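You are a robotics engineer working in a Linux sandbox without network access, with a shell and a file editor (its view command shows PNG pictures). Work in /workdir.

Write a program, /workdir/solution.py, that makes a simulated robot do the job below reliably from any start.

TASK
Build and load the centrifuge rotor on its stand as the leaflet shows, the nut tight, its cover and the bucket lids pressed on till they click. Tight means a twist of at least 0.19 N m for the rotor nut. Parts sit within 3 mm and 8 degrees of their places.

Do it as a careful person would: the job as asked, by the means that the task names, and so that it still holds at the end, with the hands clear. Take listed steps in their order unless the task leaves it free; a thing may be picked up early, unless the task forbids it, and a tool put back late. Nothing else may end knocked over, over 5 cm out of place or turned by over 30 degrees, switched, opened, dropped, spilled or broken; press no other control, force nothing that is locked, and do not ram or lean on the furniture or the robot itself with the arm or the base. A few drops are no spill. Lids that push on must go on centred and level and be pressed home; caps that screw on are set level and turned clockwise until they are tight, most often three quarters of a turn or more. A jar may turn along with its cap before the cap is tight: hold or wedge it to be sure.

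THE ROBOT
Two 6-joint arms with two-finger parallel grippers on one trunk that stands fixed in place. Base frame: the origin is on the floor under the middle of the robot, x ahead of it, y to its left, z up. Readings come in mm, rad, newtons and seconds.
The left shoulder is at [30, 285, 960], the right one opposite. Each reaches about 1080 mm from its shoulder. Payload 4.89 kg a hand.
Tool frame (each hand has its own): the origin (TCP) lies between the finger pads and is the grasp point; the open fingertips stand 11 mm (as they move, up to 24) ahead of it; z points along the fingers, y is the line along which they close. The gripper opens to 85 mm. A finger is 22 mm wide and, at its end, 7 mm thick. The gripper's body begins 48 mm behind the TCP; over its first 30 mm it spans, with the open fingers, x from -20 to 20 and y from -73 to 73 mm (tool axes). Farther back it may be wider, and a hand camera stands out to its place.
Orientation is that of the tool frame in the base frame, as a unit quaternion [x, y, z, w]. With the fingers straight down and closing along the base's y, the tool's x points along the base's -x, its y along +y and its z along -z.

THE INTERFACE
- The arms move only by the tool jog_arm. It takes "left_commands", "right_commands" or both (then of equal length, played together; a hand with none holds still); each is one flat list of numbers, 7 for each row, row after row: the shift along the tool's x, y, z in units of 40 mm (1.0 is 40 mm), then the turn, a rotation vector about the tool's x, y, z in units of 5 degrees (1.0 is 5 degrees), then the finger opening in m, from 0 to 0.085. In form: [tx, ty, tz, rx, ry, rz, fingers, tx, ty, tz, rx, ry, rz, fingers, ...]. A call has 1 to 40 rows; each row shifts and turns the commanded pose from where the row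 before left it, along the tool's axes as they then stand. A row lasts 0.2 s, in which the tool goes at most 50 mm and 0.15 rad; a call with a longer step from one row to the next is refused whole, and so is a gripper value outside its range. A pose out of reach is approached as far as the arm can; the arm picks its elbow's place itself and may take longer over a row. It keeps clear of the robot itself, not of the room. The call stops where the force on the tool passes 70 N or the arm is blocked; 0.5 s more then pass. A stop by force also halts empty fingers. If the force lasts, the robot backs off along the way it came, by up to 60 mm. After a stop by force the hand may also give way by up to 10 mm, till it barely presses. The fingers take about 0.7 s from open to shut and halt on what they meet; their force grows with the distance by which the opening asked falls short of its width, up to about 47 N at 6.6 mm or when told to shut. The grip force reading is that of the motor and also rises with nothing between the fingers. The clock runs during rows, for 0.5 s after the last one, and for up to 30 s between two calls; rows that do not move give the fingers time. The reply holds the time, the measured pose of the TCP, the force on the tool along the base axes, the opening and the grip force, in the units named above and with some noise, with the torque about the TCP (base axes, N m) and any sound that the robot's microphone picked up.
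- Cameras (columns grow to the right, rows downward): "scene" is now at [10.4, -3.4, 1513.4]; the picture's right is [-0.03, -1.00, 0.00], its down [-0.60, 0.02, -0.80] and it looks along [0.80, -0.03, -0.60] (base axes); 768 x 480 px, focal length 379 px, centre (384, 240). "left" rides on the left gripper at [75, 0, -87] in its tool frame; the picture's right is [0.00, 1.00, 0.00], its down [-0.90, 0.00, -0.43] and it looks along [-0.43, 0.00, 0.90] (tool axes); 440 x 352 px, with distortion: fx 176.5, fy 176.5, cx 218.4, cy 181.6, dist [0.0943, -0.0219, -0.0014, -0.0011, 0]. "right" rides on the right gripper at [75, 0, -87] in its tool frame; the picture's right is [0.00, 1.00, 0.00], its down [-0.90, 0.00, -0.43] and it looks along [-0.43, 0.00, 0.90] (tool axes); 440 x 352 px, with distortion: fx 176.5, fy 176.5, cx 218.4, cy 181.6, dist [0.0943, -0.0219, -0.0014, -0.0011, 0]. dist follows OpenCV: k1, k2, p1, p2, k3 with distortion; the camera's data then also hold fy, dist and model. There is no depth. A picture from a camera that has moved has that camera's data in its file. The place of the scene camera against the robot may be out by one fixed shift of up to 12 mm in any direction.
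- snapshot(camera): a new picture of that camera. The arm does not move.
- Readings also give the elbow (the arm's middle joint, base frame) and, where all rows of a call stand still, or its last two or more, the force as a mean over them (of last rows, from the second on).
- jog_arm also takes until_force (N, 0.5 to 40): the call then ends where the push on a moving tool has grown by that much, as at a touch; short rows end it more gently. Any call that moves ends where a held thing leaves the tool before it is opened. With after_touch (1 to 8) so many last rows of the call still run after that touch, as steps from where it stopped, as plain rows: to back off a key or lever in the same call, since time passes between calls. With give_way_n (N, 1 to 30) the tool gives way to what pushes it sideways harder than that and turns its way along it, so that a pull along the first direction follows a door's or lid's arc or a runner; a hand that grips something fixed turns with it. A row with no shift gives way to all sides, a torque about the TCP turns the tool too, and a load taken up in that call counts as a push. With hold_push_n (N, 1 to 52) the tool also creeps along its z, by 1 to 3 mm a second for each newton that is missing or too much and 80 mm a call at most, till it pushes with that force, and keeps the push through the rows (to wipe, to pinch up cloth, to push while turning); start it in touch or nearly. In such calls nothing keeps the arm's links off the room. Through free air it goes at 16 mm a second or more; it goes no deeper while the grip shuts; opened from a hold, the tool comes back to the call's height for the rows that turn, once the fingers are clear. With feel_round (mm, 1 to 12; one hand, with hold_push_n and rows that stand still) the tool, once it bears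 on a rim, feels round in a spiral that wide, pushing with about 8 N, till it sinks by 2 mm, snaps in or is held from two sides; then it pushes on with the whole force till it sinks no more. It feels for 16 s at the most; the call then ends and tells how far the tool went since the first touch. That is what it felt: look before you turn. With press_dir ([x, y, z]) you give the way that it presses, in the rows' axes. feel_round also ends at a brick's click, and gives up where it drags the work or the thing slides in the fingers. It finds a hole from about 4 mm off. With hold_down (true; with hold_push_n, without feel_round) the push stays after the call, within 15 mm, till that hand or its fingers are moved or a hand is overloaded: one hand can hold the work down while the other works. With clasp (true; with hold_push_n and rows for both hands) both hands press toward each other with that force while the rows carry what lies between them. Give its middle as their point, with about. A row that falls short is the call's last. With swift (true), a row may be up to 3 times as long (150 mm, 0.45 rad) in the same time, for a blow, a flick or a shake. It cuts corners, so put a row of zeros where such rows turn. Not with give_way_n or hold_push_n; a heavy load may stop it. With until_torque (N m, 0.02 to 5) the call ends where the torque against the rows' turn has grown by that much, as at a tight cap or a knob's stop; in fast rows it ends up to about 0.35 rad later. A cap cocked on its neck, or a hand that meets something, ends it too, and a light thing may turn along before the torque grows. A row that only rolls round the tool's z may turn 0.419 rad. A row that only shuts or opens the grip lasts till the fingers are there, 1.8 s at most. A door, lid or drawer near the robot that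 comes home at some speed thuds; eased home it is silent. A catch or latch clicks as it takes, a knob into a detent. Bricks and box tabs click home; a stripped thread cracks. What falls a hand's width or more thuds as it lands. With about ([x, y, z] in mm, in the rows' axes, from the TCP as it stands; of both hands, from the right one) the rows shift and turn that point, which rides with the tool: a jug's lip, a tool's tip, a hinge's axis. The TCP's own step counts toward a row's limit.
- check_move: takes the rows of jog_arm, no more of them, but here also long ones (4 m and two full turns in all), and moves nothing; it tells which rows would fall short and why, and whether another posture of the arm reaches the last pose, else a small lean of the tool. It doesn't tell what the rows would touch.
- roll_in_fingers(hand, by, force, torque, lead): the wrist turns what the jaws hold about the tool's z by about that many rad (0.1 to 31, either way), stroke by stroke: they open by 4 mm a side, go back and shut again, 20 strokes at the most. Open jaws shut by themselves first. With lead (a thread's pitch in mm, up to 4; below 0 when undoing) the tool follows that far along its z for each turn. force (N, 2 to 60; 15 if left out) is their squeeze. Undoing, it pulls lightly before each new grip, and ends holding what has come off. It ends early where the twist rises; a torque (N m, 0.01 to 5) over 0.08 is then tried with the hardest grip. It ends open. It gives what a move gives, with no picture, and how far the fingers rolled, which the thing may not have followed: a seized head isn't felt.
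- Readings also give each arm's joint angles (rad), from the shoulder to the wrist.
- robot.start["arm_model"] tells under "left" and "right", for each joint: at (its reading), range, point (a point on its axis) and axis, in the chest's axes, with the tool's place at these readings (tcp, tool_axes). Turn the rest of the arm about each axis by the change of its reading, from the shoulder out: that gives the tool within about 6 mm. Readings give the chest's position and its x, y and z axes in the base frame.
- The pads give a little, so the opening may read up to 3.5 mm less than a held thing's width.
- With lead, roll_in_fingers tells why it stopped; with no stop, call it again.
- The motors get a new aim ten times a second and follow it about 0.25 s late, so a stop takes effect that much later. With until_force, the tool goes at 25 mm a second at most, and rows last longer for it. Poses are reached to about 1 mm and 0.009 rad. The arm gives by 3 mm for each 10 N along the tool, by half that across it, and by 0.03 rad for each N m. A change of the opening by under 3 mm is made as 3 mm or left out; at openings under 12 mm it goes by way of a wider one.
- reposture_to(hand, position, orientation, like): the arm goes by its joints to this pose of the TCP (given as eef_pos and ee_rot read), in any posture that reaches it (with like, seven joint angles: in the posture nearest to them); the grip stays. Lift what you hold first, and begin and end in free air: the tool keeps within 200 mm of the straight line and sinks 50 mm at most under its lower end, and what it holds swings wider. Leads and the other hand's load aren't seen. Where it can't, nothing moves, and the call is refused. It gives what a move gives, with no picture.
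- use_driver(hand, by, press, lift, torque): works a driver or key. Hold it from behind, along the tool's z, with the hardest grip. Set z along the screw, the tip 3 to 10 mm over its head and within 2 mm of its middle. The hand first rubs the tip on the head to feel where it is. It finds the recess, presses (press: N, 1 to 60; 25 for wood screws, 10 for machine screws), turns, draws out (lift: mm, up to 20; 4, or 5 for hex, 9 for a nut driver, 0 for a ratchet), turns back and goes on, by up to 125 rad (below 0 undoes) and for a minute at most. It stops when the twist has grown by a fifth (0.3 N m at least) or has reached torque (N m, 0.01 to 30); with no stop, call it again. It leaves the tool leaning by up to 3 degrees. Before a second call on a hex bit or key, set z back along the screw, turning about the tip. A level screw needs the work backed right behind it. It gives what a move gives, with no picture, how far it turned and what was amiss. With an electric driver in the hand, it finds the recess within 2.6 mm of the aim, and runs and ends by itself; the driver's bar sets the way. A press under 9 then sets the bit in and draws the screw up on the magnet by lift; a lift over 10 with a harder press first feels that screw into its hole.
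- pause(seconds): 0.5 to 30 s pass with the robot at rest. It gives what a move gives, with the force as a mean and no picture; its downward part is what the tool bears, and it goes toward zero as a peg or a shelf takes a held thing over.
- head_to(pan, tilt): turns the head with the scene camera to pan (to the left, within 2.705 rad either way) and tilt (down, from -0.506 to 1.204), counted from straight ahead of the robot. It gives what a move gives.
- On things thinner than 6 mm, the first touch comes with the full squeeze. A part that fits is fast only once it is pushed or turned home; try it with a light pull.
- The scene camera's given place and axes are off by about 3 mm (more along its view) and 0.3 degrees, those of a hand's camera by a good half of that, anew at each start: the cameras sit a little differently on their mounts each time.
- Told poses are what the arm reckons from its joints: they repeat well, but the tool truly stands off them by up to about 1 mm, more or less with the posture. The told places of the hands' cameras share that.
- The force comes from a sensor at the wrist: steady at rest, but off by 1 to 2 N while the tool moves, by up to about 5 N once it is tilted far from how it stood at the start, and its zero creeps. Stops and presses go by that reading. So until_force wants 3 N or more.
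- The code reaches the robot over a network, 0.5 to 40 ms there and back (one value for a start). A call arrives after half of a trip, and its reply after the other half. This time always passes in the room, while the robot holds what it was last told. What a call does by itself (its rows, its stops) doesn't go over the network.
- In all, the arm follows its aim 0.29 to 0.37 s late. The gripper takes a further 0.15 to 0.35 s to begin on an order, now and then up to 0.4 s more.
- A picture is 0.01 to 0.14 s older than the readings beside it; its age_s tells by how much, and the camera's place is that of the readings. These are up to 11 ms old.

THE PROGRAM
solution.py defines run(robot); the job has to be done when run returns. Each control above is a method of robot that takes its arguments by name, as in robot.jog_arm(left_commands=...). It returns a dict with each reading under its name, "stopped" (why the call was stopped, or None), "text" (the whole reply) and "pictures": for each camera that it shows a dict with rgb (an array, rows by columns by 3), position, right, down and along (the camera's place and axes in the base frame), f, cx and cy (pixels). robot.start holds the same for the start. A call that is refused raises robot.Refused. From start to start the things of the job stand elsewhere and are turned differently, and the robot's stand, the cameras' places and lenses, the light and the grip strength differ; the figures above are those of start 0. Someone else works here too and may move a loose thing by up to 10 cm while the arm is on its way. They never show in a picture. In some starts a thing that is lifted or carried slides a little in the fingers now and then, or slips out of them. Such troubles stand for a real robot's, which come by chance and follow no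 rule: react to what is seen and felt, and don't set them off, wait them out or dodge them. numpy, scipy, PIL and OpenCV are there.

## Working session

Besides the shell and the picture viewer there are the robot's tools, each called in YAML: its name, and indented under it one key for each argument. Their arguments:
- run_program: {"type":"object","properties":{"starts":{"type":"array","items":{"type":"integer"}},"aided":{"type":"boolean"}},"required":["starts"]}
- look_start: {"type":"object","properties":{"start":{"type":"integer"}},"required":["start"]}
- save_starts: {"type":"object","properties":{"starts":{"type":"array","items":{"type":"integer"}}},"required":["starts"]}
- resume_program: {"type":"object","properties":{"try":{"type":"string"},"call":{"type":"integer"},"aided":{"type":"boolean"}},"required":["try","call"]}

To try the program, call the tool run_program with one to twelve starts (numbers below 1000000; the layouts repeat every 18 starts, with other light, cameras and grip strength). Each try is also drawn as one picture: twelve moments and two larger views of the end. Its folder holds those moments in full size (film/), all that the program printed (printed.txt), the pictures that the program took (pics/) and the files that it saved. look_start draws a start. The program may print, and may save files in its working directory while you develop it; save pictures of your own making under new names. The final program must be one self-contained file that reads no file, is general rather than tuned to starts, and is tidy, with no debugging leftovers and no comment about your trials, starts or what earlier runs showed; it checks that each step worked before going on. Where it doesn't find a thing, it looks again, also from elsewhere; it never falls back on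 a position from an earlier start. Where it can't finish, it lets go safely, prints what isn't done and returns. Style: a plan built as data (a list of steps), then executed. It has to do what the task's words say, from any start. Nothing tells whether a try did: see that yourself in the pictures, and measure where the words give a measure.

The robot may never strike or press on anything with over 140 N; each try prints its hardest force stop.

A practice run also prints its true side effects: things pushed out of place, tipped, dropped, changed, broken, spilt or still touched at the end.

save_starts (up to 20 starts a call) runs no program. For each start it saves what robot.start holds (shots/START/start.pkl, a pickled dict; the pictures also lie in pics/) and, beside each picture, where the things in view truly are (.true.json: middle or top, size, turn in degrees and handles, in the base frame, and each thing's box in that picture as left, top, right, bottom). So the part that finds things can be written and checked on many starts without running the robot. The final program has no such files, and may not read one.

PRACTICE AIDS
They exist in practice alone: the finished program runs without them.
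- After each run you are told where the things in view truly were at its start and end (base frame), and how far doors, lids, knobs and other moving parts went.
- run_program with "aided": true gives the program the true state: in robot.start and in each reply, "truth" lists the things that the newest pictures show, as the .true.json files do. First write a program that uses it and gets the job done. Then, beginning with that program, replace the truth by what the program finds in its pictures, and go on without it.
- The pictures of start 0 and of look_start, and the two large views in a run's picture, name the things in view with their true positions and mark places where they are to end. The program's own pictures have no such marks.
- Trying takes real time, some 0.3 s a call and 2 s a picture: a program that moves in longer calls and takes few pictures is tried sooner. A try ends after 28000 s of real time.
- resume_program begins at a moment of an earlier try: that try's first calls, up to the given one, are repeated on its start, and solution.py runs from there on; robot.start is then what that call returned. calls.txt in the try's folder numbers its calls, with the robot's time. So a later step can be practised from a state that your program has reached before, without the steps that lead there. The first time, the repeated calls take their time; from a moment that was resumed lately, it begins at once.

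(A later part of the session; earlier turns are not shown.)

```bash
cd /workdir && cat src/40_hand.py src/45_holds.py src/50_bench.py
```

```text
# ---------------------------------------------------------------------- arms

FINGERS_DOWN = pose(turn=(0, 180, 0))
CAMERA_IN_TOOL = np.array([75.0, 0.0, -87.0])
OPEN = 85.0
WRIST_RADIUS = 65.0


class Trouble(Exception):
    """Something did not go as it should."""


def tool_pose(at, heading, lean):
    """Fingers down and leaning toward `heading`, closing along a level line."""
    return upright(at, heading) @ pose(turn=(0, -lean, 0)) @ FINGERS_DOWN


def heading_of(tool):
    return math.degrees(math.atan2(-tool[0, 1], tool[1, 1]))


def lean_of(tool):
    return 180 - tilt_of(tool)


def viewpoint(target, distance, heading, lean, off_axis=10.0):
    """The tool pose whose camera sees the target, `off_axis` degrees further from the fingers."""
    tool = tool_pose((0, 0, 0), heading, lean)
    a = math.radians(25.4 - off_axis)
    return shifted(tool, target - apply(tool, CAMERA_IN_TOOL + distance * np.array([-math.sin(a), 0, math.cos(a)])))


def between(a, b, step, turn):
    """Tool poses from a (left out) to b along a straight line. The heading never swings through the rear."""
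    shift, swing = b[:3, 3] - a[:3, 3], heading_of(b) - heading_of(a)
    rest = turn_between(upright((0, 0, 0), swing) @ a, b)
    n = max(1, math.ceil(norm(shift) / step), math.ceil((abs(swing) + norm(rest)) / turn))
    return [upright(a[:3, 3] + shift * k / n, swing * k / n) @ shifted(a, -a[:3, 3]) @ pose(turn=rest * k / n)
            for k in range(1, n + 1)]


class Hand:
    """One arm with its gripper and camera. Moves are reckoned from the measured pose."""

    def __init__(self, robot, side, clicks):
        self.robot, self.side, self.clicks = robot, side, clicks
        self.mirror = np.array([1, 1 if side == "left" else -1, 1])
        self.shoulder = np.add(robot.start["chest position"], robot.start["arm_model"][side]["point"][0])
        self.home = tool_pose(self.shoulder + self.mirror * [390, 30, 290], 0, 0)
        self.read(robot.start)
        self.mount = inverse(self.pose) @ View(robot.start["pictures"][side]).pose
        self.asked = min(self.opening, OPEN)
        self.load = None

    def read(self, reply):
        self.pose = pose(reply[self.side + "_eef_pos"], Rotation.from_quat(reply[self.side + "_ee_rot"]).as_rotvec(True))
        self.opening = reply[self.side + "_opening"]
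        self.force = np.array(reply[self.side + "_wrist_force"])
        self.stopped = reply["stopped"]

    def call(self, control, **arguments):
        reply = getattr(self.robot, control)(**arguments)
        self.read(reply)
        for line in reply["text"].splitlines():
            self.clicks += re.findall(r"snap|pop", line) if line.startswith("heard") else []

    @property
    def place(self):
        return self.pose[:3, 3]

    @property
    def parked(self):
        return norm(self.place - self.home[:3, 3]) < 20

    @property
    def holds(self):
        return self.load and self.opening > self.load.hold.width - 5 and "left the tool" not in (self.stopped or "")

    def posture(self, tool):
        """What the arm has to spare at a pose (mm of stretch, or degrees of a joint), and where its wrist joints are."""
        x, z = tool[:3, 0] * self.mirror, tool[:3, 2] * self.mirror
        wrist = (tool[:3, 3] - self.shoulder) * self.mirror - 242 * z
        out = math.sqrt(max(wrist[0] ** 2 + wrist[1] ** 2 - 134 ** 2, 1.0))
        pan = pose(turn=(0, 0, math.degrees(math.atan2(wrist[1], wrist[0]) + math.atan2(134, out))))[:3, :3]
        x, z = x @ pan, z @ pan
        bend, pitch = math.degrees(math.acos(np.clip(-z[1], -1, 1))), math.atan2(-z[0], -z[2])
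        link = 100 * np.array([-math.cos(pitch), 0, math.sin(pitch)])
        stretch = math.hypot(out + link[0], wrist[2] + link[2])
        x = (pose(turn=(-bend, 0, 0)) @ pose(turn=(0, -math.degrees(pitch), 0)))[:3, :3] @ x
        roll = math.degrees(math.atan2(x[2], -x[0]))
        joints = self.shoulder + self.mirror * (wrist + np.array([0 * link, link, link + [0, 134, 0]]) @ pan.T)
        return min(816.5 - stretch, stretch - 300, 170 - abs(roll), 70 - abs(bend - 90)), joints

    def slack(self, tool):
        return self.posture(tool)[0]

    def within_reach(self, tool):
        """The pose, drawn in toward the shoulder as far as the arm needs it."""
        inward = (self.shoulder - tool[:3, 3]) * [1, 1, 0]
        choices = (shifted(tool, inward / norm(inward) * by) for by in range(0, 150, 2))
        return next((choice for choice in choices if self.slack(choice) >= 3), tool)

    def bearing(self, place):
        return math.degrees(math.atan2(*(place - self.shoulder)[1::-1]))

    def jog(self, poses, still=2, **options):
        """One row to each pose, then rows at rest. Tells whether all of them ran."""
        rows, last = [], self.pose
        for tool in list(poses) + [None] * still:
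            tool = last if tool is None else tool
            rows.append([*(inverse(last) @ tool)[:3, 3] / 40, *turn_between(last, tool) / 5, self.asked / 1000])
            last = tool
        for first in range(0, len(rows), 40):
            flat = [float(v) for row in rows[first:first + 40] for v in row]
            self.call("jog_arm", **{self.side + "_commands": flat}, **options)
            if self.load and not self.holds:
                raise Trouble("it has slipped out of the fingers")
            if self.stopped:
                return False
        return True

    def move(self, *waypoints, step=35.0, turn=6.0, still=2, **options):
        poses = [self.pose]
        for waypoint in waypoints:
            poses += between(poses[-1], waypoint, step, turn)
        return self.jog(poses[1:], still, **options)

    def rise(self, by, step=8.0):
        self.move(self.within_reach(shifted(self.pose, UP * by)), step=step)

    def trim(self, goal):
        """Takes out what the arm is left off its goal in free air."""
        for _ in range(2):
            if norm(goal[:3, 3] - self.place) > 0.8 or norm(turn_between(self.pose, goal)) > 0.5:
                self.move(goal, step=5)

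    def push_down(self, force, rows=10, **options):
        self.jog([], rows, hold_push_n=force, press_dir=[float(v) for v in -self.pose[2, :3]], **options)

    def set_fingers(self, opening):
        self.asked = float(np.clip(opening, 0, OPEN))
        self.jog([], still=1)

    def look(self):
        view = View(self.robot.snapshot(camera=self.side)["pictures"][self.side])
        view.pose = self.pose @ self.mount
        view.tool = self.pose
        return view.without([(gripper(round(self.opening)), self.pose)])


# ------------------------------------------------------------- holding parts

@dataclass(frozen=True, eq=False)
class Hold:
    """A way to hold a part: the tool's pose in the part's frame, and the width between the pads."""
    tool: np.ndarray
    width: float

    @property
    def opening(self):
        """With this the fingers pass over the part."""
        return min(OPEN, round(self.width) + 16)


def end_hold(end, width, height, lean):
    """From one end, with the fingertips `height` short of the other and the part's axis running through the pads."""
    across = math.copysign(min(abs(lean) / 3, width / 5.5), lean)
    height += (11 - abs(across)) * math.sin(math.radians(abs(lean)))
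    return Hold(end @ tool_pose(UP * height, 0, lean) @ pose((-across, 0, -fingertip(width))), width)


def top_holds(kind, leans):
    return [end_hold(np.eye(4), kind.width, kind.grip_height, lean) for lean in leans]


def all_holds(kind):
    """From the top, from the foot and from the side, for a part that has to be moved or turned over first."""
    if kind.shape is ROTOR:
        return top_holds(kind, kind.leans)
    foot = kind.shape.corners[kind.shape.corners[:, 2] <= 20]
    width = 2 * np.hypot(foot[:, 0], foot[:, 1]).max()
    leans = (-58, -52, -46, -30, -15, 0, 15, 30, 36, 42)
    return (top_holds(kind, leans)
            + [end_hold(pose(UP * kind.height, (0, 180, 0)), width, max(kind.height - 20, 2), lean) for lean in leans]
            + [Hold(tool_pose(UP * min(kind.height / 2, 25), 0, lean) @ pose(UP * (7 - fingertip(width))), width)
               for lean in (-110, -90, -70, 70, 90, 110)])


@dataclass(eq=False)
class Thing:
    kind: Kind
    pose: np.ndarray
    state: str = "loose"  # or "held", or "fitted"
    detail: int = 0       # edge points in the best picture of it
    support: float = 0    # the share of them that fitted

    @property
    def place(self):
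        return self.pose[:3, 3]

    @property
    def middle(self):
        return apply(self.pose, UP * self.kind.height / 2)

    @property
    def stands(self):
        return tilt_of(self.pose) < 20

    @property
    def points(self):
        return apply(self.pose, self.kind.shape.surface)

    @property
    def posts(self):
        if not self.stands:
            return posts_under(self.points)
        return posts_at(self.pose, self.kind.posts + RACK_POSTS * bool(self.kind.raised and self.state == "loose"))


@dataclass(eq=False)
class Move:
    """How a hand takes a thing and brings it to a goal."""
    hand: Hand
    thing: Thing
    hold: Hold
    spin: float         # of the hold about the thing's axis
    goal: np.ndarray
    setting: np.ndarray  # the tool's pose at the goal
    merit: float
    grip: np.ndarray = None   # the thing's pose in the tool's frame, as last seen
    taken: np.ndarray = None  # the same, as seen just after it was lifted or had slid

    @property
    def taking(self):
        return spun(self.thing.pose, self.spin) @ self.hold.tool


# ----------------------------------------------------------------- the bench

def spins(kind, at):
    """The turns about a part's axis at which it can be gripped."""
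    if 45 < tilt_of(at) < 135:
        return 0, 180
    return range(0, 360, 90 if kind.shape is ROTOR else 10)


def best(moves):
    return max(moves, key=lambda move: move.merit, default=None)


class Bench:
    """What is known about where the stand and the parts are, and how the hands can get at them."""

    def __init__(self, stand, hands):
        self.stand, self.hands = stand, hands
        self.things = []
        self.rack = np.zeros((0, 4))  # posts for the parts of the rack that have been emptied
        self.failures = []            # tool poses at which something went wrong
        self.upset = False            # whether parts may have fallen over

    def having(self, state, kind=None):
        return [thing for thing in self.things if thing.state == state and kind in (None, thing.kind)]

    def missing(self, kind):
        return kind.count - sum(thing.kind is kind for thing in self.things)

    def below(self, place):
        return np.array([place[0], place[1], self.stand[2, 3]])

    def fitted(self, name, near):
        return min(self.having("fitted", KINDS[name]), key=lambda t: norm(t.place - near[:3, 3]))

    def seat(self, kind, fork=None):
        """Where a part belongs: on the spindle, or in the fork that points this many quarter turns round."""
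        if fork is None:
            return self.stand @ pose(UP * kind.seat)
        rotor = self.fitted("rotor", self.stand)
        yaw = yaw_of(self.stand) + 90 * fork
        yaw += wrap(yaw_of(rotor.pose) - yaw, 90)
        seat = upright(self.below(rotor.place), yaw) @ pose((FORK_RADIUS, 0, kind.seat))
        if kind.onto:
            seat[:2, 3] = self.fitted(kind.onto, seat).place[:2]
        return seat

    def built(self, but=None):
        """The shapes and poses of the stand and of what is on it."""
        return [(STAND, self.stand)] + [(t.kind.shape, t.pose) for t in self.having("fitted") if t is not but]

    def posts(self, but=None, wider=0):
        """All obstacles but one thing, with loose things taken as `wider` than they are."""
        rows = [posts_at(self.stand, STAND_POSTS), self.rack]
        rows += [thing.posts for thing in self.having("fitted") if thing is not but]
        rows += [thing.posts + [0, 0, 0, wider] for thing in self.having("loose") if thing is not but]
        return np.vstack(rows)

    # ---- reading pictures

    def sight(self, view, focus=None, height_spread=0.5):
        """Fits the stand, the rotor and one more fitted thing to a view, and notes how they sit.

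        Tells by how much the whole seems shifted in this view, and how well the last of them fitted.
        """
        things = [t for t in self.having("fitted") if t.kind.shape is ROTOR and t is not focus] + [focus] * bool(focus)
        views = [view.behind(self.built()[1:])] + [view.behind(self.built(but=thing)) for thing in things]
        spread = [1.5, 1.5, 1]
        for thing in things:
            spread += [0.3, 0.3, 0.3, 2] if thing.kind.shape is ROTOR else [2, 2, height_spread, 1e-3]

        def poses(v):
            return [spun(shifted(t.pose, own[:3]), own[3]) for t, own in zip(things, v[3:].reshape(-1, 4))]

        def layout(v):
            shapes = [STAND] + [thing.kind.shape for thing in things]
            return [(part, view.pose, shape, shifted(at, v[:3]))
                    for part, shape, at in zip(views, shapes, [self.stand] + poses(v))]

        fit = fit_edges(layout, spread, (4, 3, 2, 1.5))
        for thing, at in zip(things, poses(fit.values)):
            if thing.kind.shape is ROTOR:
                at[:3, 3] = thing.place
            thing.pose = at
        return fit.values[:3], fit.support(slice(-1, None))

    def take_in(self, view, centre, half):
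        """Notes the loose parts that a view shows around a place on the bench, and returns them."""
        view = view.without(self.built())
        wanted = {kind: kind.count - len(self.having("fitted", kind) + self.having("held", kind)) for kind in KINDS.values()}
        sightings = [(kind, sighting) for kind in wanted if wanted[kind] for sighting in find_parts(view, kind, centre, half)]
        covered, seen = np.zeros_like(view.free), []
        for kind, sighting in sorted(sightings, key=lambda pair: -pair[1].support - 0.1 * math.log(pair[1].count)):
            ahead, aside, _ = apply(inverse(self.stand), sighting.pose[:3, 3])
            mask = view.mask(kind.shape, sighting.pose)
            if not wanted[kind] or ahead > 260 or max(abs(ahead), abs(aside)) < 80 or (mask & covered).sum() > 0.6 * mask.sum():
                continue
            wanted[kind] -= 1
            covered |= mask
            seen.append(self.note(kind, sighting))
        return seen

    def note(self, kind, sighting):
        at = sighting.pose
        thing = next((t for t in self.having("loose", kind) if norm(t.middle - apply(at, UP * kind.height / 2)) < 20), None)
        if thing is None:
            thing = Thing(kind, at)
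            self.things.append(thing)
        if kind.period and thing.stands and tilt_of(at) < 20:
            at = spun(at, kind.period * round((yaw_of(thing.pose) - yaw_of(at)) / kind.period))
        if sighting.count >= 0.8 * thing.detail:
            thing.pose, thing.detail, thing.support = at, sighting.count, sighting.support
        return thing

    # ---- planning

    def merit(self, hand, tool, opening, lift, posts):
        """How good a tool pose is, if the arm can reach it from above and touches nothing there."""
        slack, joints = hand.posture(tool)
        if slack < 4 or lean_of(tool) > 64 or hand.slack(shifted(tool, UP * lift)) < 4:
            return None
        if apply(tool, gripper(opening).corners)[:, 2].min() < self.stand[2, 3] + 1:
            return None
        near = posts[np.linalg.norm(posts[:, :2] - tool[:2, 3], axis=1) - posts[:, 3] < 190]
        room = min(clearance(joints, posts) - WRIST_RADIUS, clearance(apply(tool, gripper(opening).surface), near))
        if room < 2:
            return None
        failed = sum(norm((tool - other)[:2, 3]) < 25 and norm(turn_between(tool, other)) < 20 for other in self.failures)
        awry = abs(wrap(heading_of(tool) - hand.bearing(tool[:3, 3])))
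        return min(room, 12) + min(slack, 20) / 5 - lean_of(tool) / 8 - awry / 15 - 1.5 * hand.parked - 6 * failed

    def reaches(self, hand, thing, hold, at, lift):
        """The spins with which a hand can hold a thing at a pose, each with its merit."""
        posts = self.posts(but=thing)
        merits = {spin: self.merit(hand, spun(at, spin) @ hold.tool, hold.opening, lift, posts)
                  for spin in spins(thing.kind, at)}
        return {spin: merit for spin, merit in merits.items() if merit is not None}

    def moves(self, thing, holds, goals, entry=0.0, period=0):
        """The best way for each hand and hold to bring a thing to each of these goals."""
        for hand, hold in itertools.product(self.hands, holds):
            takings = self.reaches(hand, thing, hold, thing.pose, thing.kind.lift)
            for goal in goals if takings else ():
                settings = self.reaches(hand, thing, hold, goal, entry + HOVER)
                pairs = [(a + b, first, second) for first, a in takings.items() for second, b in settings.items()
                         if not period or (second - first) % period == 0]
                if pairs:
                    merit, first, second = max(pairs)
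                    merit += 10 * thing.support - norm(goal[:3, 3] - thing.place) / 100
                    yield Move(hand, thing, hold, first, goal, spun(goal, second) @ hold.tool, merit)

    def moves_to_seat(self, thing, seat):
        kind = thing.kind
        holds = top_holds(kind, kind.leans) if thing.stands or not kind.period else []
        return self.moves(thing, holds, [seat], kind.entry, kind.period)

    def free_spots(self, thing):
        """A few clear places on the bench, none far from a thing."""
        places = apply(self.stand, grid((105, 35), (560, 35), (0, 1)) - [70, 0, 0])
        room = distances(places, self.posts(but=thing))[0].min(1)
        cost = np.linalg.norm(places - thing.middle, axis=1) - 5 * room.clip(0, 110)
        spots = []
        for place in places[np.argsort(cost)]:
            if len(spots) < 6 and all(norm(place - other) > 90 for other in spots):
                spots.append(place)
        return spots

    def move_aside(self, thing, seat):
        """A move to a free spot from which a thing gets on toward the seat."""
        kind, posts = thing.kind, self.posts(but=thing)
        spots = self.free_spots(thing)
        standing = [upright(spot) for spot in spots if not kind.raised]
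        lying = [kind.lying(spot, yaw) for spot in spots for yaw in range(0, 360, 45) if kind.shape is not ROTOR]
        for goals in (standing, lying):
            goals = [goal for goal in goals if clearance(apply(goal, kind.shape.surface), posts) > 20]
            for move in sorted(self.moves(thing, all_holds(kind), goals), key=lambda m: -m.merit)[:40]:
                if seat is None or self.gets_on(thing, move.goal, seat):
                    return move
        return None

    def gets_on(self, thing, at, seat):
        """Whether a thing, if it were at this pose, could be taken to the seat or be stood up."""
        was, thing.pose = thing.pose, at
        upright_there = [] if thing.stands or thing.kind.raised else [upright(self.below(thing.middle))]
        gets = any(self.moves_to_seat(thing, seat)) or any(self.moves(thing, all_holds(thing.kind), upright_there))
        thing.pose = was
        return gets

    def next_move(self, kind, seat):
        """What to move so that a part of this kind gets to the seat: a fallen one first, at need its neighbours."""
        things = self.having("loose", kind)
        for group in ([t for t in things if not t.stands], [t for t in things if t.stands]):
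            move = best(move for thing in group for move in self.moves_to_seat(thing, seat))
            for thing in group:
                move = move or self.move_aside(thing, seat)
            if move:
                return move
        apart = {other: min(norm(other.middle - thing.middle) for thing in things)
                 for other in self.having("loose") if things and other.kind is not kind}
        moves = (self.move_aside(other, None) for other in sorted(apart, key=apart.get) if apart[other] < 110)
        return next(filter(None, moves), None)

    def viewpoints(self, thing, target, headings, leans):
        """Merit, hand and tool pose for each clear, close look at a point on a thing."""
        posts = self.posts(but=thing)
        for hand, heading, lean, distance in itertools.product(self.hands, headings, leans, (165, 200, 240)):
            tool = viewpoint(target, distance, heading, lean)
            merit = self.merit(hand, tool, OPEN, 0, self.posts(wider=10))
            ray = np.linspace(target, apply(tool, CAMERA_IN_TOOL), 30)
            if merit is not None:
                yield merit + min(clearance(ray, posts), 15) - distance / 15, hand, tool
```

```bash
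cd /workdir && cat src/60_job.py
```

```text
# ------------------------------------------------------------------- the job

WORK_AREA = np.array([800.0, 0.0, 900.0])
STAND_VIEWS = {"left": ((-25, 15), (-65, 25), (10, 30)), "right": ((30, 20), (65, 28), (0, 32))}
# Where a hand looks from: the tool's place beside the stand, its heading and its lean.
SURVEY = {"left": (((-50, 250, 230), 0, 5), ((-120, 30, 200), 0, 0)),
          "right": (((40, -300, 260), 5, 15), ((-80, -280, 260), 0, 0))}
SEARCH = {"left": (((-170, 300, 200), 0, 0), ((-120, 560, 230), 10, 0), ((70, 480, 230), 0, 20),
                   ((80, 130, 230), -40, 22), ((-10, 170, 220), -80, 15)),
          "right": (((-190, -130, 200), 0, 0), ((-190, -400, 200), 0, 0), ((-120, -660, 230), -10, 0),
                    ((60, -560, 230), 0, 20), ((70, -110, 230), 40, 25), ((-20, -90, 220), 80, 18))}
# What is tried when a part does not go in: a shift along the heading, one across it, and a turn.
NUDGES = ((0, 0, 0), (0, 0, 4), (0, 0, -4), (1.5, 0, 0), (-1.5, 0, 0), (0, 1.5, 0), (0, -1.5, 0), (3, 0, 0), (-3, 0, 0))
ATTEMPTS = 10


def headroom(tool, hold, points):
    """How far the tool has to rise for its fingertips to be clear of these points."""
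    tips = apply(tool, [(x, 0, fingertip(hold.width)) for x in (-11, 11)])
    return UP * (points[:, 2].max() - tips[:, 2].min() + 22)


class Job:
    def __init__(self, robot):
        self.robot = robot
        self.clicks = []
        self.hands = [Hand(robot, side, self.clicks) for side in ("left", "right")]
        self.bench = None
        self.lost_at = None       # where a part went missing since the last survey
        self.maybe_seated = False  # whether the present step's part may be on its seat already

    # ---- getting about

    def travel(self, hand, goal):
        """Takes the other hand out of the way, and this one to the goal."""
        for other in self.hands:
            if other is not hand and not other.parked:
                self.go(other, other.home)
        self.go(hand, goal)

    def go(self, hand, goal):
        """Up, across over all that is in the way, and down to the goal."""
        outline = gripper(round(hand.asked or hand.opening)).surface
        if hand.load:
            outline = np.vstack([outline, apply(hand.load.grip, hand.load.thing.kind.shape.surface)])
        height = max(hand.place[2], goal[2, 3])
        if self.bench:
            posts = np.vstack([self.bench.posts(wider=30), [*self.bench.stand[:3, 3], 2000]])
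            for tool in [hand.pose] + between(hand.pose, goal, 20, 6):
                rise = max(rise_over(apply(tool, outline), posts, 15), rise_over(hand.posture(tool)[1], posts, WRIST_RADIUS))
                height = max(height, tool[2, 3] + rise)
        corners = [hand.pose] + [shifted(end, UP * (height - end[2, 3])) for end in (hand.pose, goal)] + [goal]
        path = []
        for a, b in zip(corners, corners[1:]):
            path += [hand.within_reach(tool) for tool in between(a, b, 25 if hand.load else 36, 6.5) + [b]]
        steps = [tool for a, b in zip([hand.pose] + path, path) for tool in between(a, b, 45, 8)]
        if not hand.jog(steps):
            raise Trouble(f"the {hand.side} arm was stopped on its way: {hand.stopped}")
        if norm(path[-1][:3, 3] - hand.place) > 8 or norm(turn_between(path[-1], hand.pose)) > 4:
            raise Trouble(f"the {hand.side} arm did not get where it was sent")

    # ---- looking round

    def get_ready(self):
        for hand in self.hands:
            self.go(hand, hand.home)
        self.robot.head_to(pan=0, tilt=0.6)
        stand = find_stand(View(self.robot.snapshot(camera="scene")["pictures"]["scene"]), WORK_AREA, 400)
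        self.bench = Bench(stand.pose, self.hands)
        for hand in reversed(self.hands):
            views = []
            for heading, lean in STAND_VIEWS[hand.side]:
                self.travel(hand, viewpoint(self.bench.stand[:3, 3] + UP * 50, 220, heading, lean, 5))
                views.append(hand.look())
            hand.mount, self.bench.stand, support = calibrate(views, hand.mount, self.bench.stand)
            for station in SURVEY[hand.side]:
                self.look_from(hand, *station)

    def look_from(self, hand, offset, heading, lean):
        hand.asked = OPEN
        self.travel(hand, tool_pose(self.bench.stand[:3, 3] + offset, heading, lean))
        self.bench.take_in(hand.look(), self.bench.below(hand.place), 330)

    def survey(self):
        """Looks for all loose parts anew, and from further places for as long as one is missing."""
        bench = self.bench
        bench.upset = True
        bench.things = bench.having("fitted")
        for hand in sorted(self.hands, key=lambda h: h.parked):
            for station in SURVEY[hand.side]:
                self.look_from(hand, *station)
        near = (bench.stand[:3, 3] if self.lost_at is None else self.lost_at) - bench.stand[:3, 3]
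        stations = [(hand, station) for hand in self.hands for station in SEARCH[hand.side]]
        for hand, station in sorted(stations, key=lambda pair: norm(pair[1][0] - near)):
            if any(bench.missing(kind) > 0 for kind in KINDS.values()):
                self.look_from(hand, *station)
        self.lost_at = None

    def look_closely(self, thing, target, headings, leans):
        """Finds a loose thing again from the best of these directions."""
        choices = list(self.bench.viewpoints(thing, target, headings, leans))
        if choices:
            _, hand, tool = max(choices, key=lambda choice: choice[0])
            hand.asked = OPEN
            self.travel(hand, tool)
            self.find_again(hand, thing)

    def find_again(self, hand, thing):
        thing.detail = 0
        if thing not in self.bench.take_in(hand.look(), self.bench.below(thing.middle), 130):
            self.bench.things.remove(thing)
            raise Trouble(f"the {thing.kind.name} is not where it was")

    def look_at_pin(self, bucket):
        """A bucket's turn shows truly only when one of its pins faces the camera."""
        for _ in range(3):
            yaw = yaw_of(bucket.pose)
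            headings = [yaw + side + off for side in (-90, 90) for off in (-12, 0, 12)]
            self.look_closely(bucket, bucket.place + UP * PIN_HEIGHT, headings, (20, 28, 36))
            if abs(wrap(yaw_of(bucket.pose) - yaw)) < 12:
                return

    # ---- taking a part

    def fetch(self, kind, seat):
        """Takes a part of this kind in hand, ready to be set on the seat."""
        for _ in range(6):
            if self.lost_at is not None or not self.bench.having("loose", kind):
                self.survey()
            move = self.bench.next_move(kind, seat)
            if move is None:
                self.lost_at = seat[:3, 3]
                raise Trouble("none is found within reach")
            self.take(move, by_pins=kind.shape is BUCKET and move.goal is seat)
            if move.goal is seat:
                return move
            self.put_down(move.hand, move.goal, move.setting)
        raise Trouble("it cannot be brought upright")

    def take(self, move, by_pins):
        hand, thing, hold, kind = move.hand, move.thing, move.hold, move.thing.kind
        if by_pins:
            self.look_at_pin(thing)
        expected = thing.pose
        hand.asked = hold.opening
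        above = headroom(move.taking, hold, thing.points)
        self.travel(hand, shifted(move.taking, above))
        self.find_again(hand, thing)
        if by_pins and norm(thing.place - expected[:3, 3]) < 5 and abs(wrap(yaw_of(thing.pose) - yaw_of(expected))) < 15:
            thing.pose[:3, :3] = expected[:3, :3]
        elif by_pins or norm(turn_between(expected, thing.pose)) > 20:
            raise Trouble(f"the {kind.name} has been moved")
        goal = move.taking
        if self.bench.merit(hand, goal, hold.opening, kind.lift, self.bench.posts(but=thing) - [0, 0, 0, 1]) is None:
            raise Trouble(f"there is no room for the fingers beside the {kind.name}")
        hand.move(shifted(goal, above), step=10)
        if not hand.move(goal, step=5, until_force=8):
            hand.move(shifted(goal, above), step=10)
            raise Trouble(f"the fingers met something beside the {kind.name}")
        hand.trim(goal)
        hand.set_fingers(0)
        if abs(hand.opening - hold.width + 1) > 3.5:
            hand.set_fingers(hold.opening)
            hand.move(shifted(goal, above), step=10)
            raise Trouble(f"the fingers missed the {kind.name}")
        if kind.raised and thing.stands:
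            self.bench.rack = np.vstack([self.bench.rack, posts_at(thing.pose, RACK_POSTS)])
        move.taken = move.grip = inverse(hand.pose) @ thing.pose
        move.grip[1, 3] -= apply(move.grip, UP * kind.height / 2)[1]
        hand.load, thing.state = move, "held"
        hand.move(shifted(hand.pose, UP * 8), step=3, still=0)
        hand.rise(kind.lift - 8, step=12)
        self.check_grip(hand, hand.look(), loosely=not thing.stands)
        move.taken = move.grip

    def check_grip(self, hand, view, loosely=False):
        """Measures how the part sits in the fingers."""
        move, kind = hand.load, hand.load.thing.kind
        if not hand.holds:
            raise Trouble("it has slipped out of the fingers")
        sunk, _ = best_shift(view, kind.shape, view.tool @ move.taken, grid((0, 1), (0, 1), (6, 0.5)) - UP * 5)
        if sunk[2] < -2.5:
            move.taken = inverse(view.tool) @ shifted(view.tool @ move.taken, sunk)
        held = fit_held(view, kind, move.taken, [1.5, 0.3, 0.4, 0.2, 0.7, 0.2], (4, 2, 1.5))
        if held.support < 0.55 or loosely:
            sunk, _ = best_shift(view, kind.shape, view.tool @ move.taken, grid((8, 1), (0, 1), (8, 1)) @ view.tool[:3, :3].T)
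            slid = inverse(view.tool) @ shifted(view.tool @ move.taken, sunk)
            wide = fit_held(view, kind, slid, [3, 0.5, 3, 1, 6, 1], (6, 4, 3, 2, 1.5))
            if wide.support > held.support + 0.1:
                held, move.taken = wide, wide.pose
        if held.support < 0.35:
            raise Trouble("it sits askew in the fingers")
        move.grip = held.pose
        return held

    # ---- setting it down

    def over(self, hand, seat, height, tool=None, period=0):
        """The pose, about as turned as `tool`, that holds the part this far over a seat."""
        grip = hand.load.grip
        spin = yaw_of(inverse(seat) @ (hand.pose if tool is None else tool) @ grip)
        return spun(shifted(seat, UP * height), spin - wrap(spin, period) if period else spin) @ inverse(grip)

    def height_over(self, hand, seat):
        return apply(hand.pose, hand.load.grip[:3, 3])[2] - seat[2, 3]

    def put_down(self, hand, place, tool):
        """Sets the part in hand down loose."""
        thing = hand.load.thing
        self.travel(hand, self.over(hand, place, thing.kind.lift / 2, tool))
        hand.move(self.over(hand, place, -4, tool), step=4, until_force=5)
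        self.let_go(hand.load)
        thing.pose, thing.state, thing.detail = place, "loose", 0

    def let_go(self, move):
        hand = move.hand
        hand.load = None
        hand.set_fingers(move.hold.opening)
        hand.rise(headroom(move.setting, move.hold, apply(move.goal, move.thing.kind.shape.corners))[2])

    def line_up(self, hand, step):
        """Brings the part over its seat, by pictures that show them both. Returns the seat as they show it."""
        kind = step.kind
        for _ in range(3):
            view = hand.look()
            self.check_grip(hand, view)
            receiver = kind.onto and self.bench.fitted(kind.onto, self.bench.seat(kind, step.fork))
            shift, _ = self.bench.sight(view.without([(kind.shape, view.tool @ hand.load.grip)]), receiver)
            seat = shifted(self.bench.seat(kind, step.fork), shift)
            goal = self.over(hand, seat, kind.entry + HOVER, period=kind.period)
            if norm((goal[:3, 3] - hand.place) * [1, 1, 0.5]) < 4:
                break
            hand.trim(goal)
        goal = self.over(hand, seat, kind.entry + 5, period=kind.period)
        hand.move(goal, step=5)
        hand.trim(goal)
        return seat

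    def lower(self, hand, seat):
        """Lowers the part onto its seat, giving way sideways and trying round about. Tells whether it went."""
        kind, free = hand.load.thing.kind, hand.force
        axes = upright((0, 0, 0), heading_of(hand.pose))
        for forward, sideways, turn in NUDGES:
            if turn and not kind.period:
                continue
            aim = spun(shifted(seat, apply(axes, (forward, sideways, 0))), turn)
            for _ in range(4):
                hand.move(*(self.over(hand, aim, height, period=kind.period)
                            for height in (self.height_over(hand, aim) - 0.1, kind.short)),
                          step=2.2, still=0, until_force=4 if kind.shape is NUT else 6)
                hand.jog([], still=2)
                height, push = self.height_over(hand, seat), (hand.force - free) * [1, 1, 0]
                if height < kind.enough:
                    return True
                if norm(push) < 1.5:
                    break
                aim = shifted(aim, push / norm(push) * min(1.2, 0.3 * norm(push)))
            hand.rise(5, step=3)
        return False

    def bring(self, step):
        """Fetches the step's part and holds it on its seat."""
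        kind = step.kind
        move = self.fetch(kind, self.bench.seat(kind, step.fork))
        hand = move.hand
        self.maybe_seated = True
        for _ in range(2):
            self.travel(hand, self.over(hand, move.goal, kind.entry + HOVER, move.setting, kind.period))
            move.goal = self.line_up(hand, step)
            if self.lower(hand, move.goal):
                return move
        raise Trouble("it does not go onto its seat")

    def find_seated(self, step):
        """If the step's part is on its seat, puts the open fingers round it."""
        thing = Thing(step.kind, self.bench.seat(step.kind, step.fork))
        move = best(self.bench.moves(thing, top_holds(step.kind, step.kind.leans), [thing.pose]))
        hand = move.hand
        hand.asked = move.hold.opening
        self.travel(hand, shifted(move.setting, headroom(move.setting, move.hold, thing.points)))
        if not self.is_seated(move, step):
            self.maybe_seated = False
            return None
        self.bench.things.remove(thing)
        move.goal, move.setting = thing.pose, shifted(move.setting, thing.place - move.goal[:3, 3])
        hand.move(shifted(move.setting, UP * max(step.kind.short, 0)), step=4, until_force=6)
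        return move

    def is_seated(self, move, step):
        """Looks whether the part is on its seat, and if so notes it as fitted."""
        thing = move.thing
        seat = thing.pose = self.bench.seat(step.kind, step.fork)
        thing.state = "fitted"
        self.bench.things = [other for other in self.bench.things if other is not thing] + [thing]
        _, support = self.bench.sight(move.hand.look(), thing, 2)
        if support < 0.4 or norm(thing.place - seat[:3, 3]) > 6:
            self.bench.things.remove(thing)
        return thing in self.bench.things

    # ---- the ways of making a part fast

    def screw_on(self, move):
        hand = move.hand
        hand.load = None
        for _ in range(4):
            hand.call("roll_in_fingers", hand=hand.side, by=31, force=20, torque=0.3, lead=1.25)
            if hand.stopped:
                break
        tight = "twist" in (hand.stopped or "")
        self.let_go(move)
        if not tight:
            raise Trouble("it does not get tight")

    def press_on(self, move):
        hand = move.hand
        self.let_go(move)
        hand.set_fingers(0)
        edge = apply(hand.pose, (min(9.5, 3 * lean_of(hand.pose)), 0, fingertip(0)))
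        touching = shifted(hand.pose, apply(move.goal, UP * move.thing.kind.height) - edge)
        hand.move(shifted(touching, UP * 8), step=5)
        hand.trim(shifted(touching, UP * 8))
        hand.move(shifted(touching, UP * -3), step=1.2, still=0, until_force=4)
        for force in (15, 30, 45, 52):
            if force < 50 or self.clicks[-1:] != ["snap"]:
                hand.push_down(force)
        hand.push_down(2)
        hand.move(shifted(touching, UP * 20), step=5)
        if self.clicks[-1:] != ["snap"]:
            raise Trouble("it has not clicked")

    # ---- the steps

    def carry_out(self, step):
        self.maybe_seated = False
        self.clicks.clear()
        for attempt in range(ATTEMPTS):
            try:
                if attempt:
                    self.recover()
                return self.fit(step)
            except Trouble as trouble:
                print(f"{step.part}: {trouble}")
        raise Trouble(f"the {step.part} could not be fitted")

    def fit(self, step):
        move = (self.maybe_seated and self.find_seated(step)) or self.bring(step)
        try:
            step.means(self, move)
        finally:
            self.bench.things = [thing for thing in self.bench.things if thing is not move.thing]
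        if not self.is_seated(move, step):
            self.lost_at = move.goal[:3, 3]
            raise Trouble("it is not seen on its seat")

    def recover(self):
        """Empties the hands after a trouble."""
        for hand in self.hands:
            if not hand.parked:
                self.bench.failures.append(hand.pose)
            if hand.load:
                hand.call("pause", seconds=2)
                move = hand.load
                if hand.holds:
                    self.put_down(hand, move.thing.pose, move.taking)
                    self.maybe_seated = False
                else:
                    hand.load, self.lost_at = None, hand.place
                    self.bench.things.remove(move.thing)
                    self.bench.failures.pop()


@dataclass(frozen=True)
class Step:
    part: str
    means: callable
    fork: int = None

    @property
    def kind(self):
        return KINDS[self.part]


FORKS = (0, 1, 3, 2)  # the far ones first
PLAN = [Step("rotor", Job.let_go), Step("washer", Job.let_go), Step("nut", Job.screw_on), Step("cover", Job.press_on),
        *(Step("bucket", Job.let_go, fork) for fork in FORKS),
        *(Step("sleeve", Job.let_go, fork) for fork in FORKS),
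        *(Step("tube", Job.let_go, fork) for fork in FORKS),
        *(Step("lid", Job.press_on, fork) for fork in FORKS)]


def run(robot):
    job = Job(robot)
    job.get_ready()
    for step in PLAN:
        job.carry_out(step)
```

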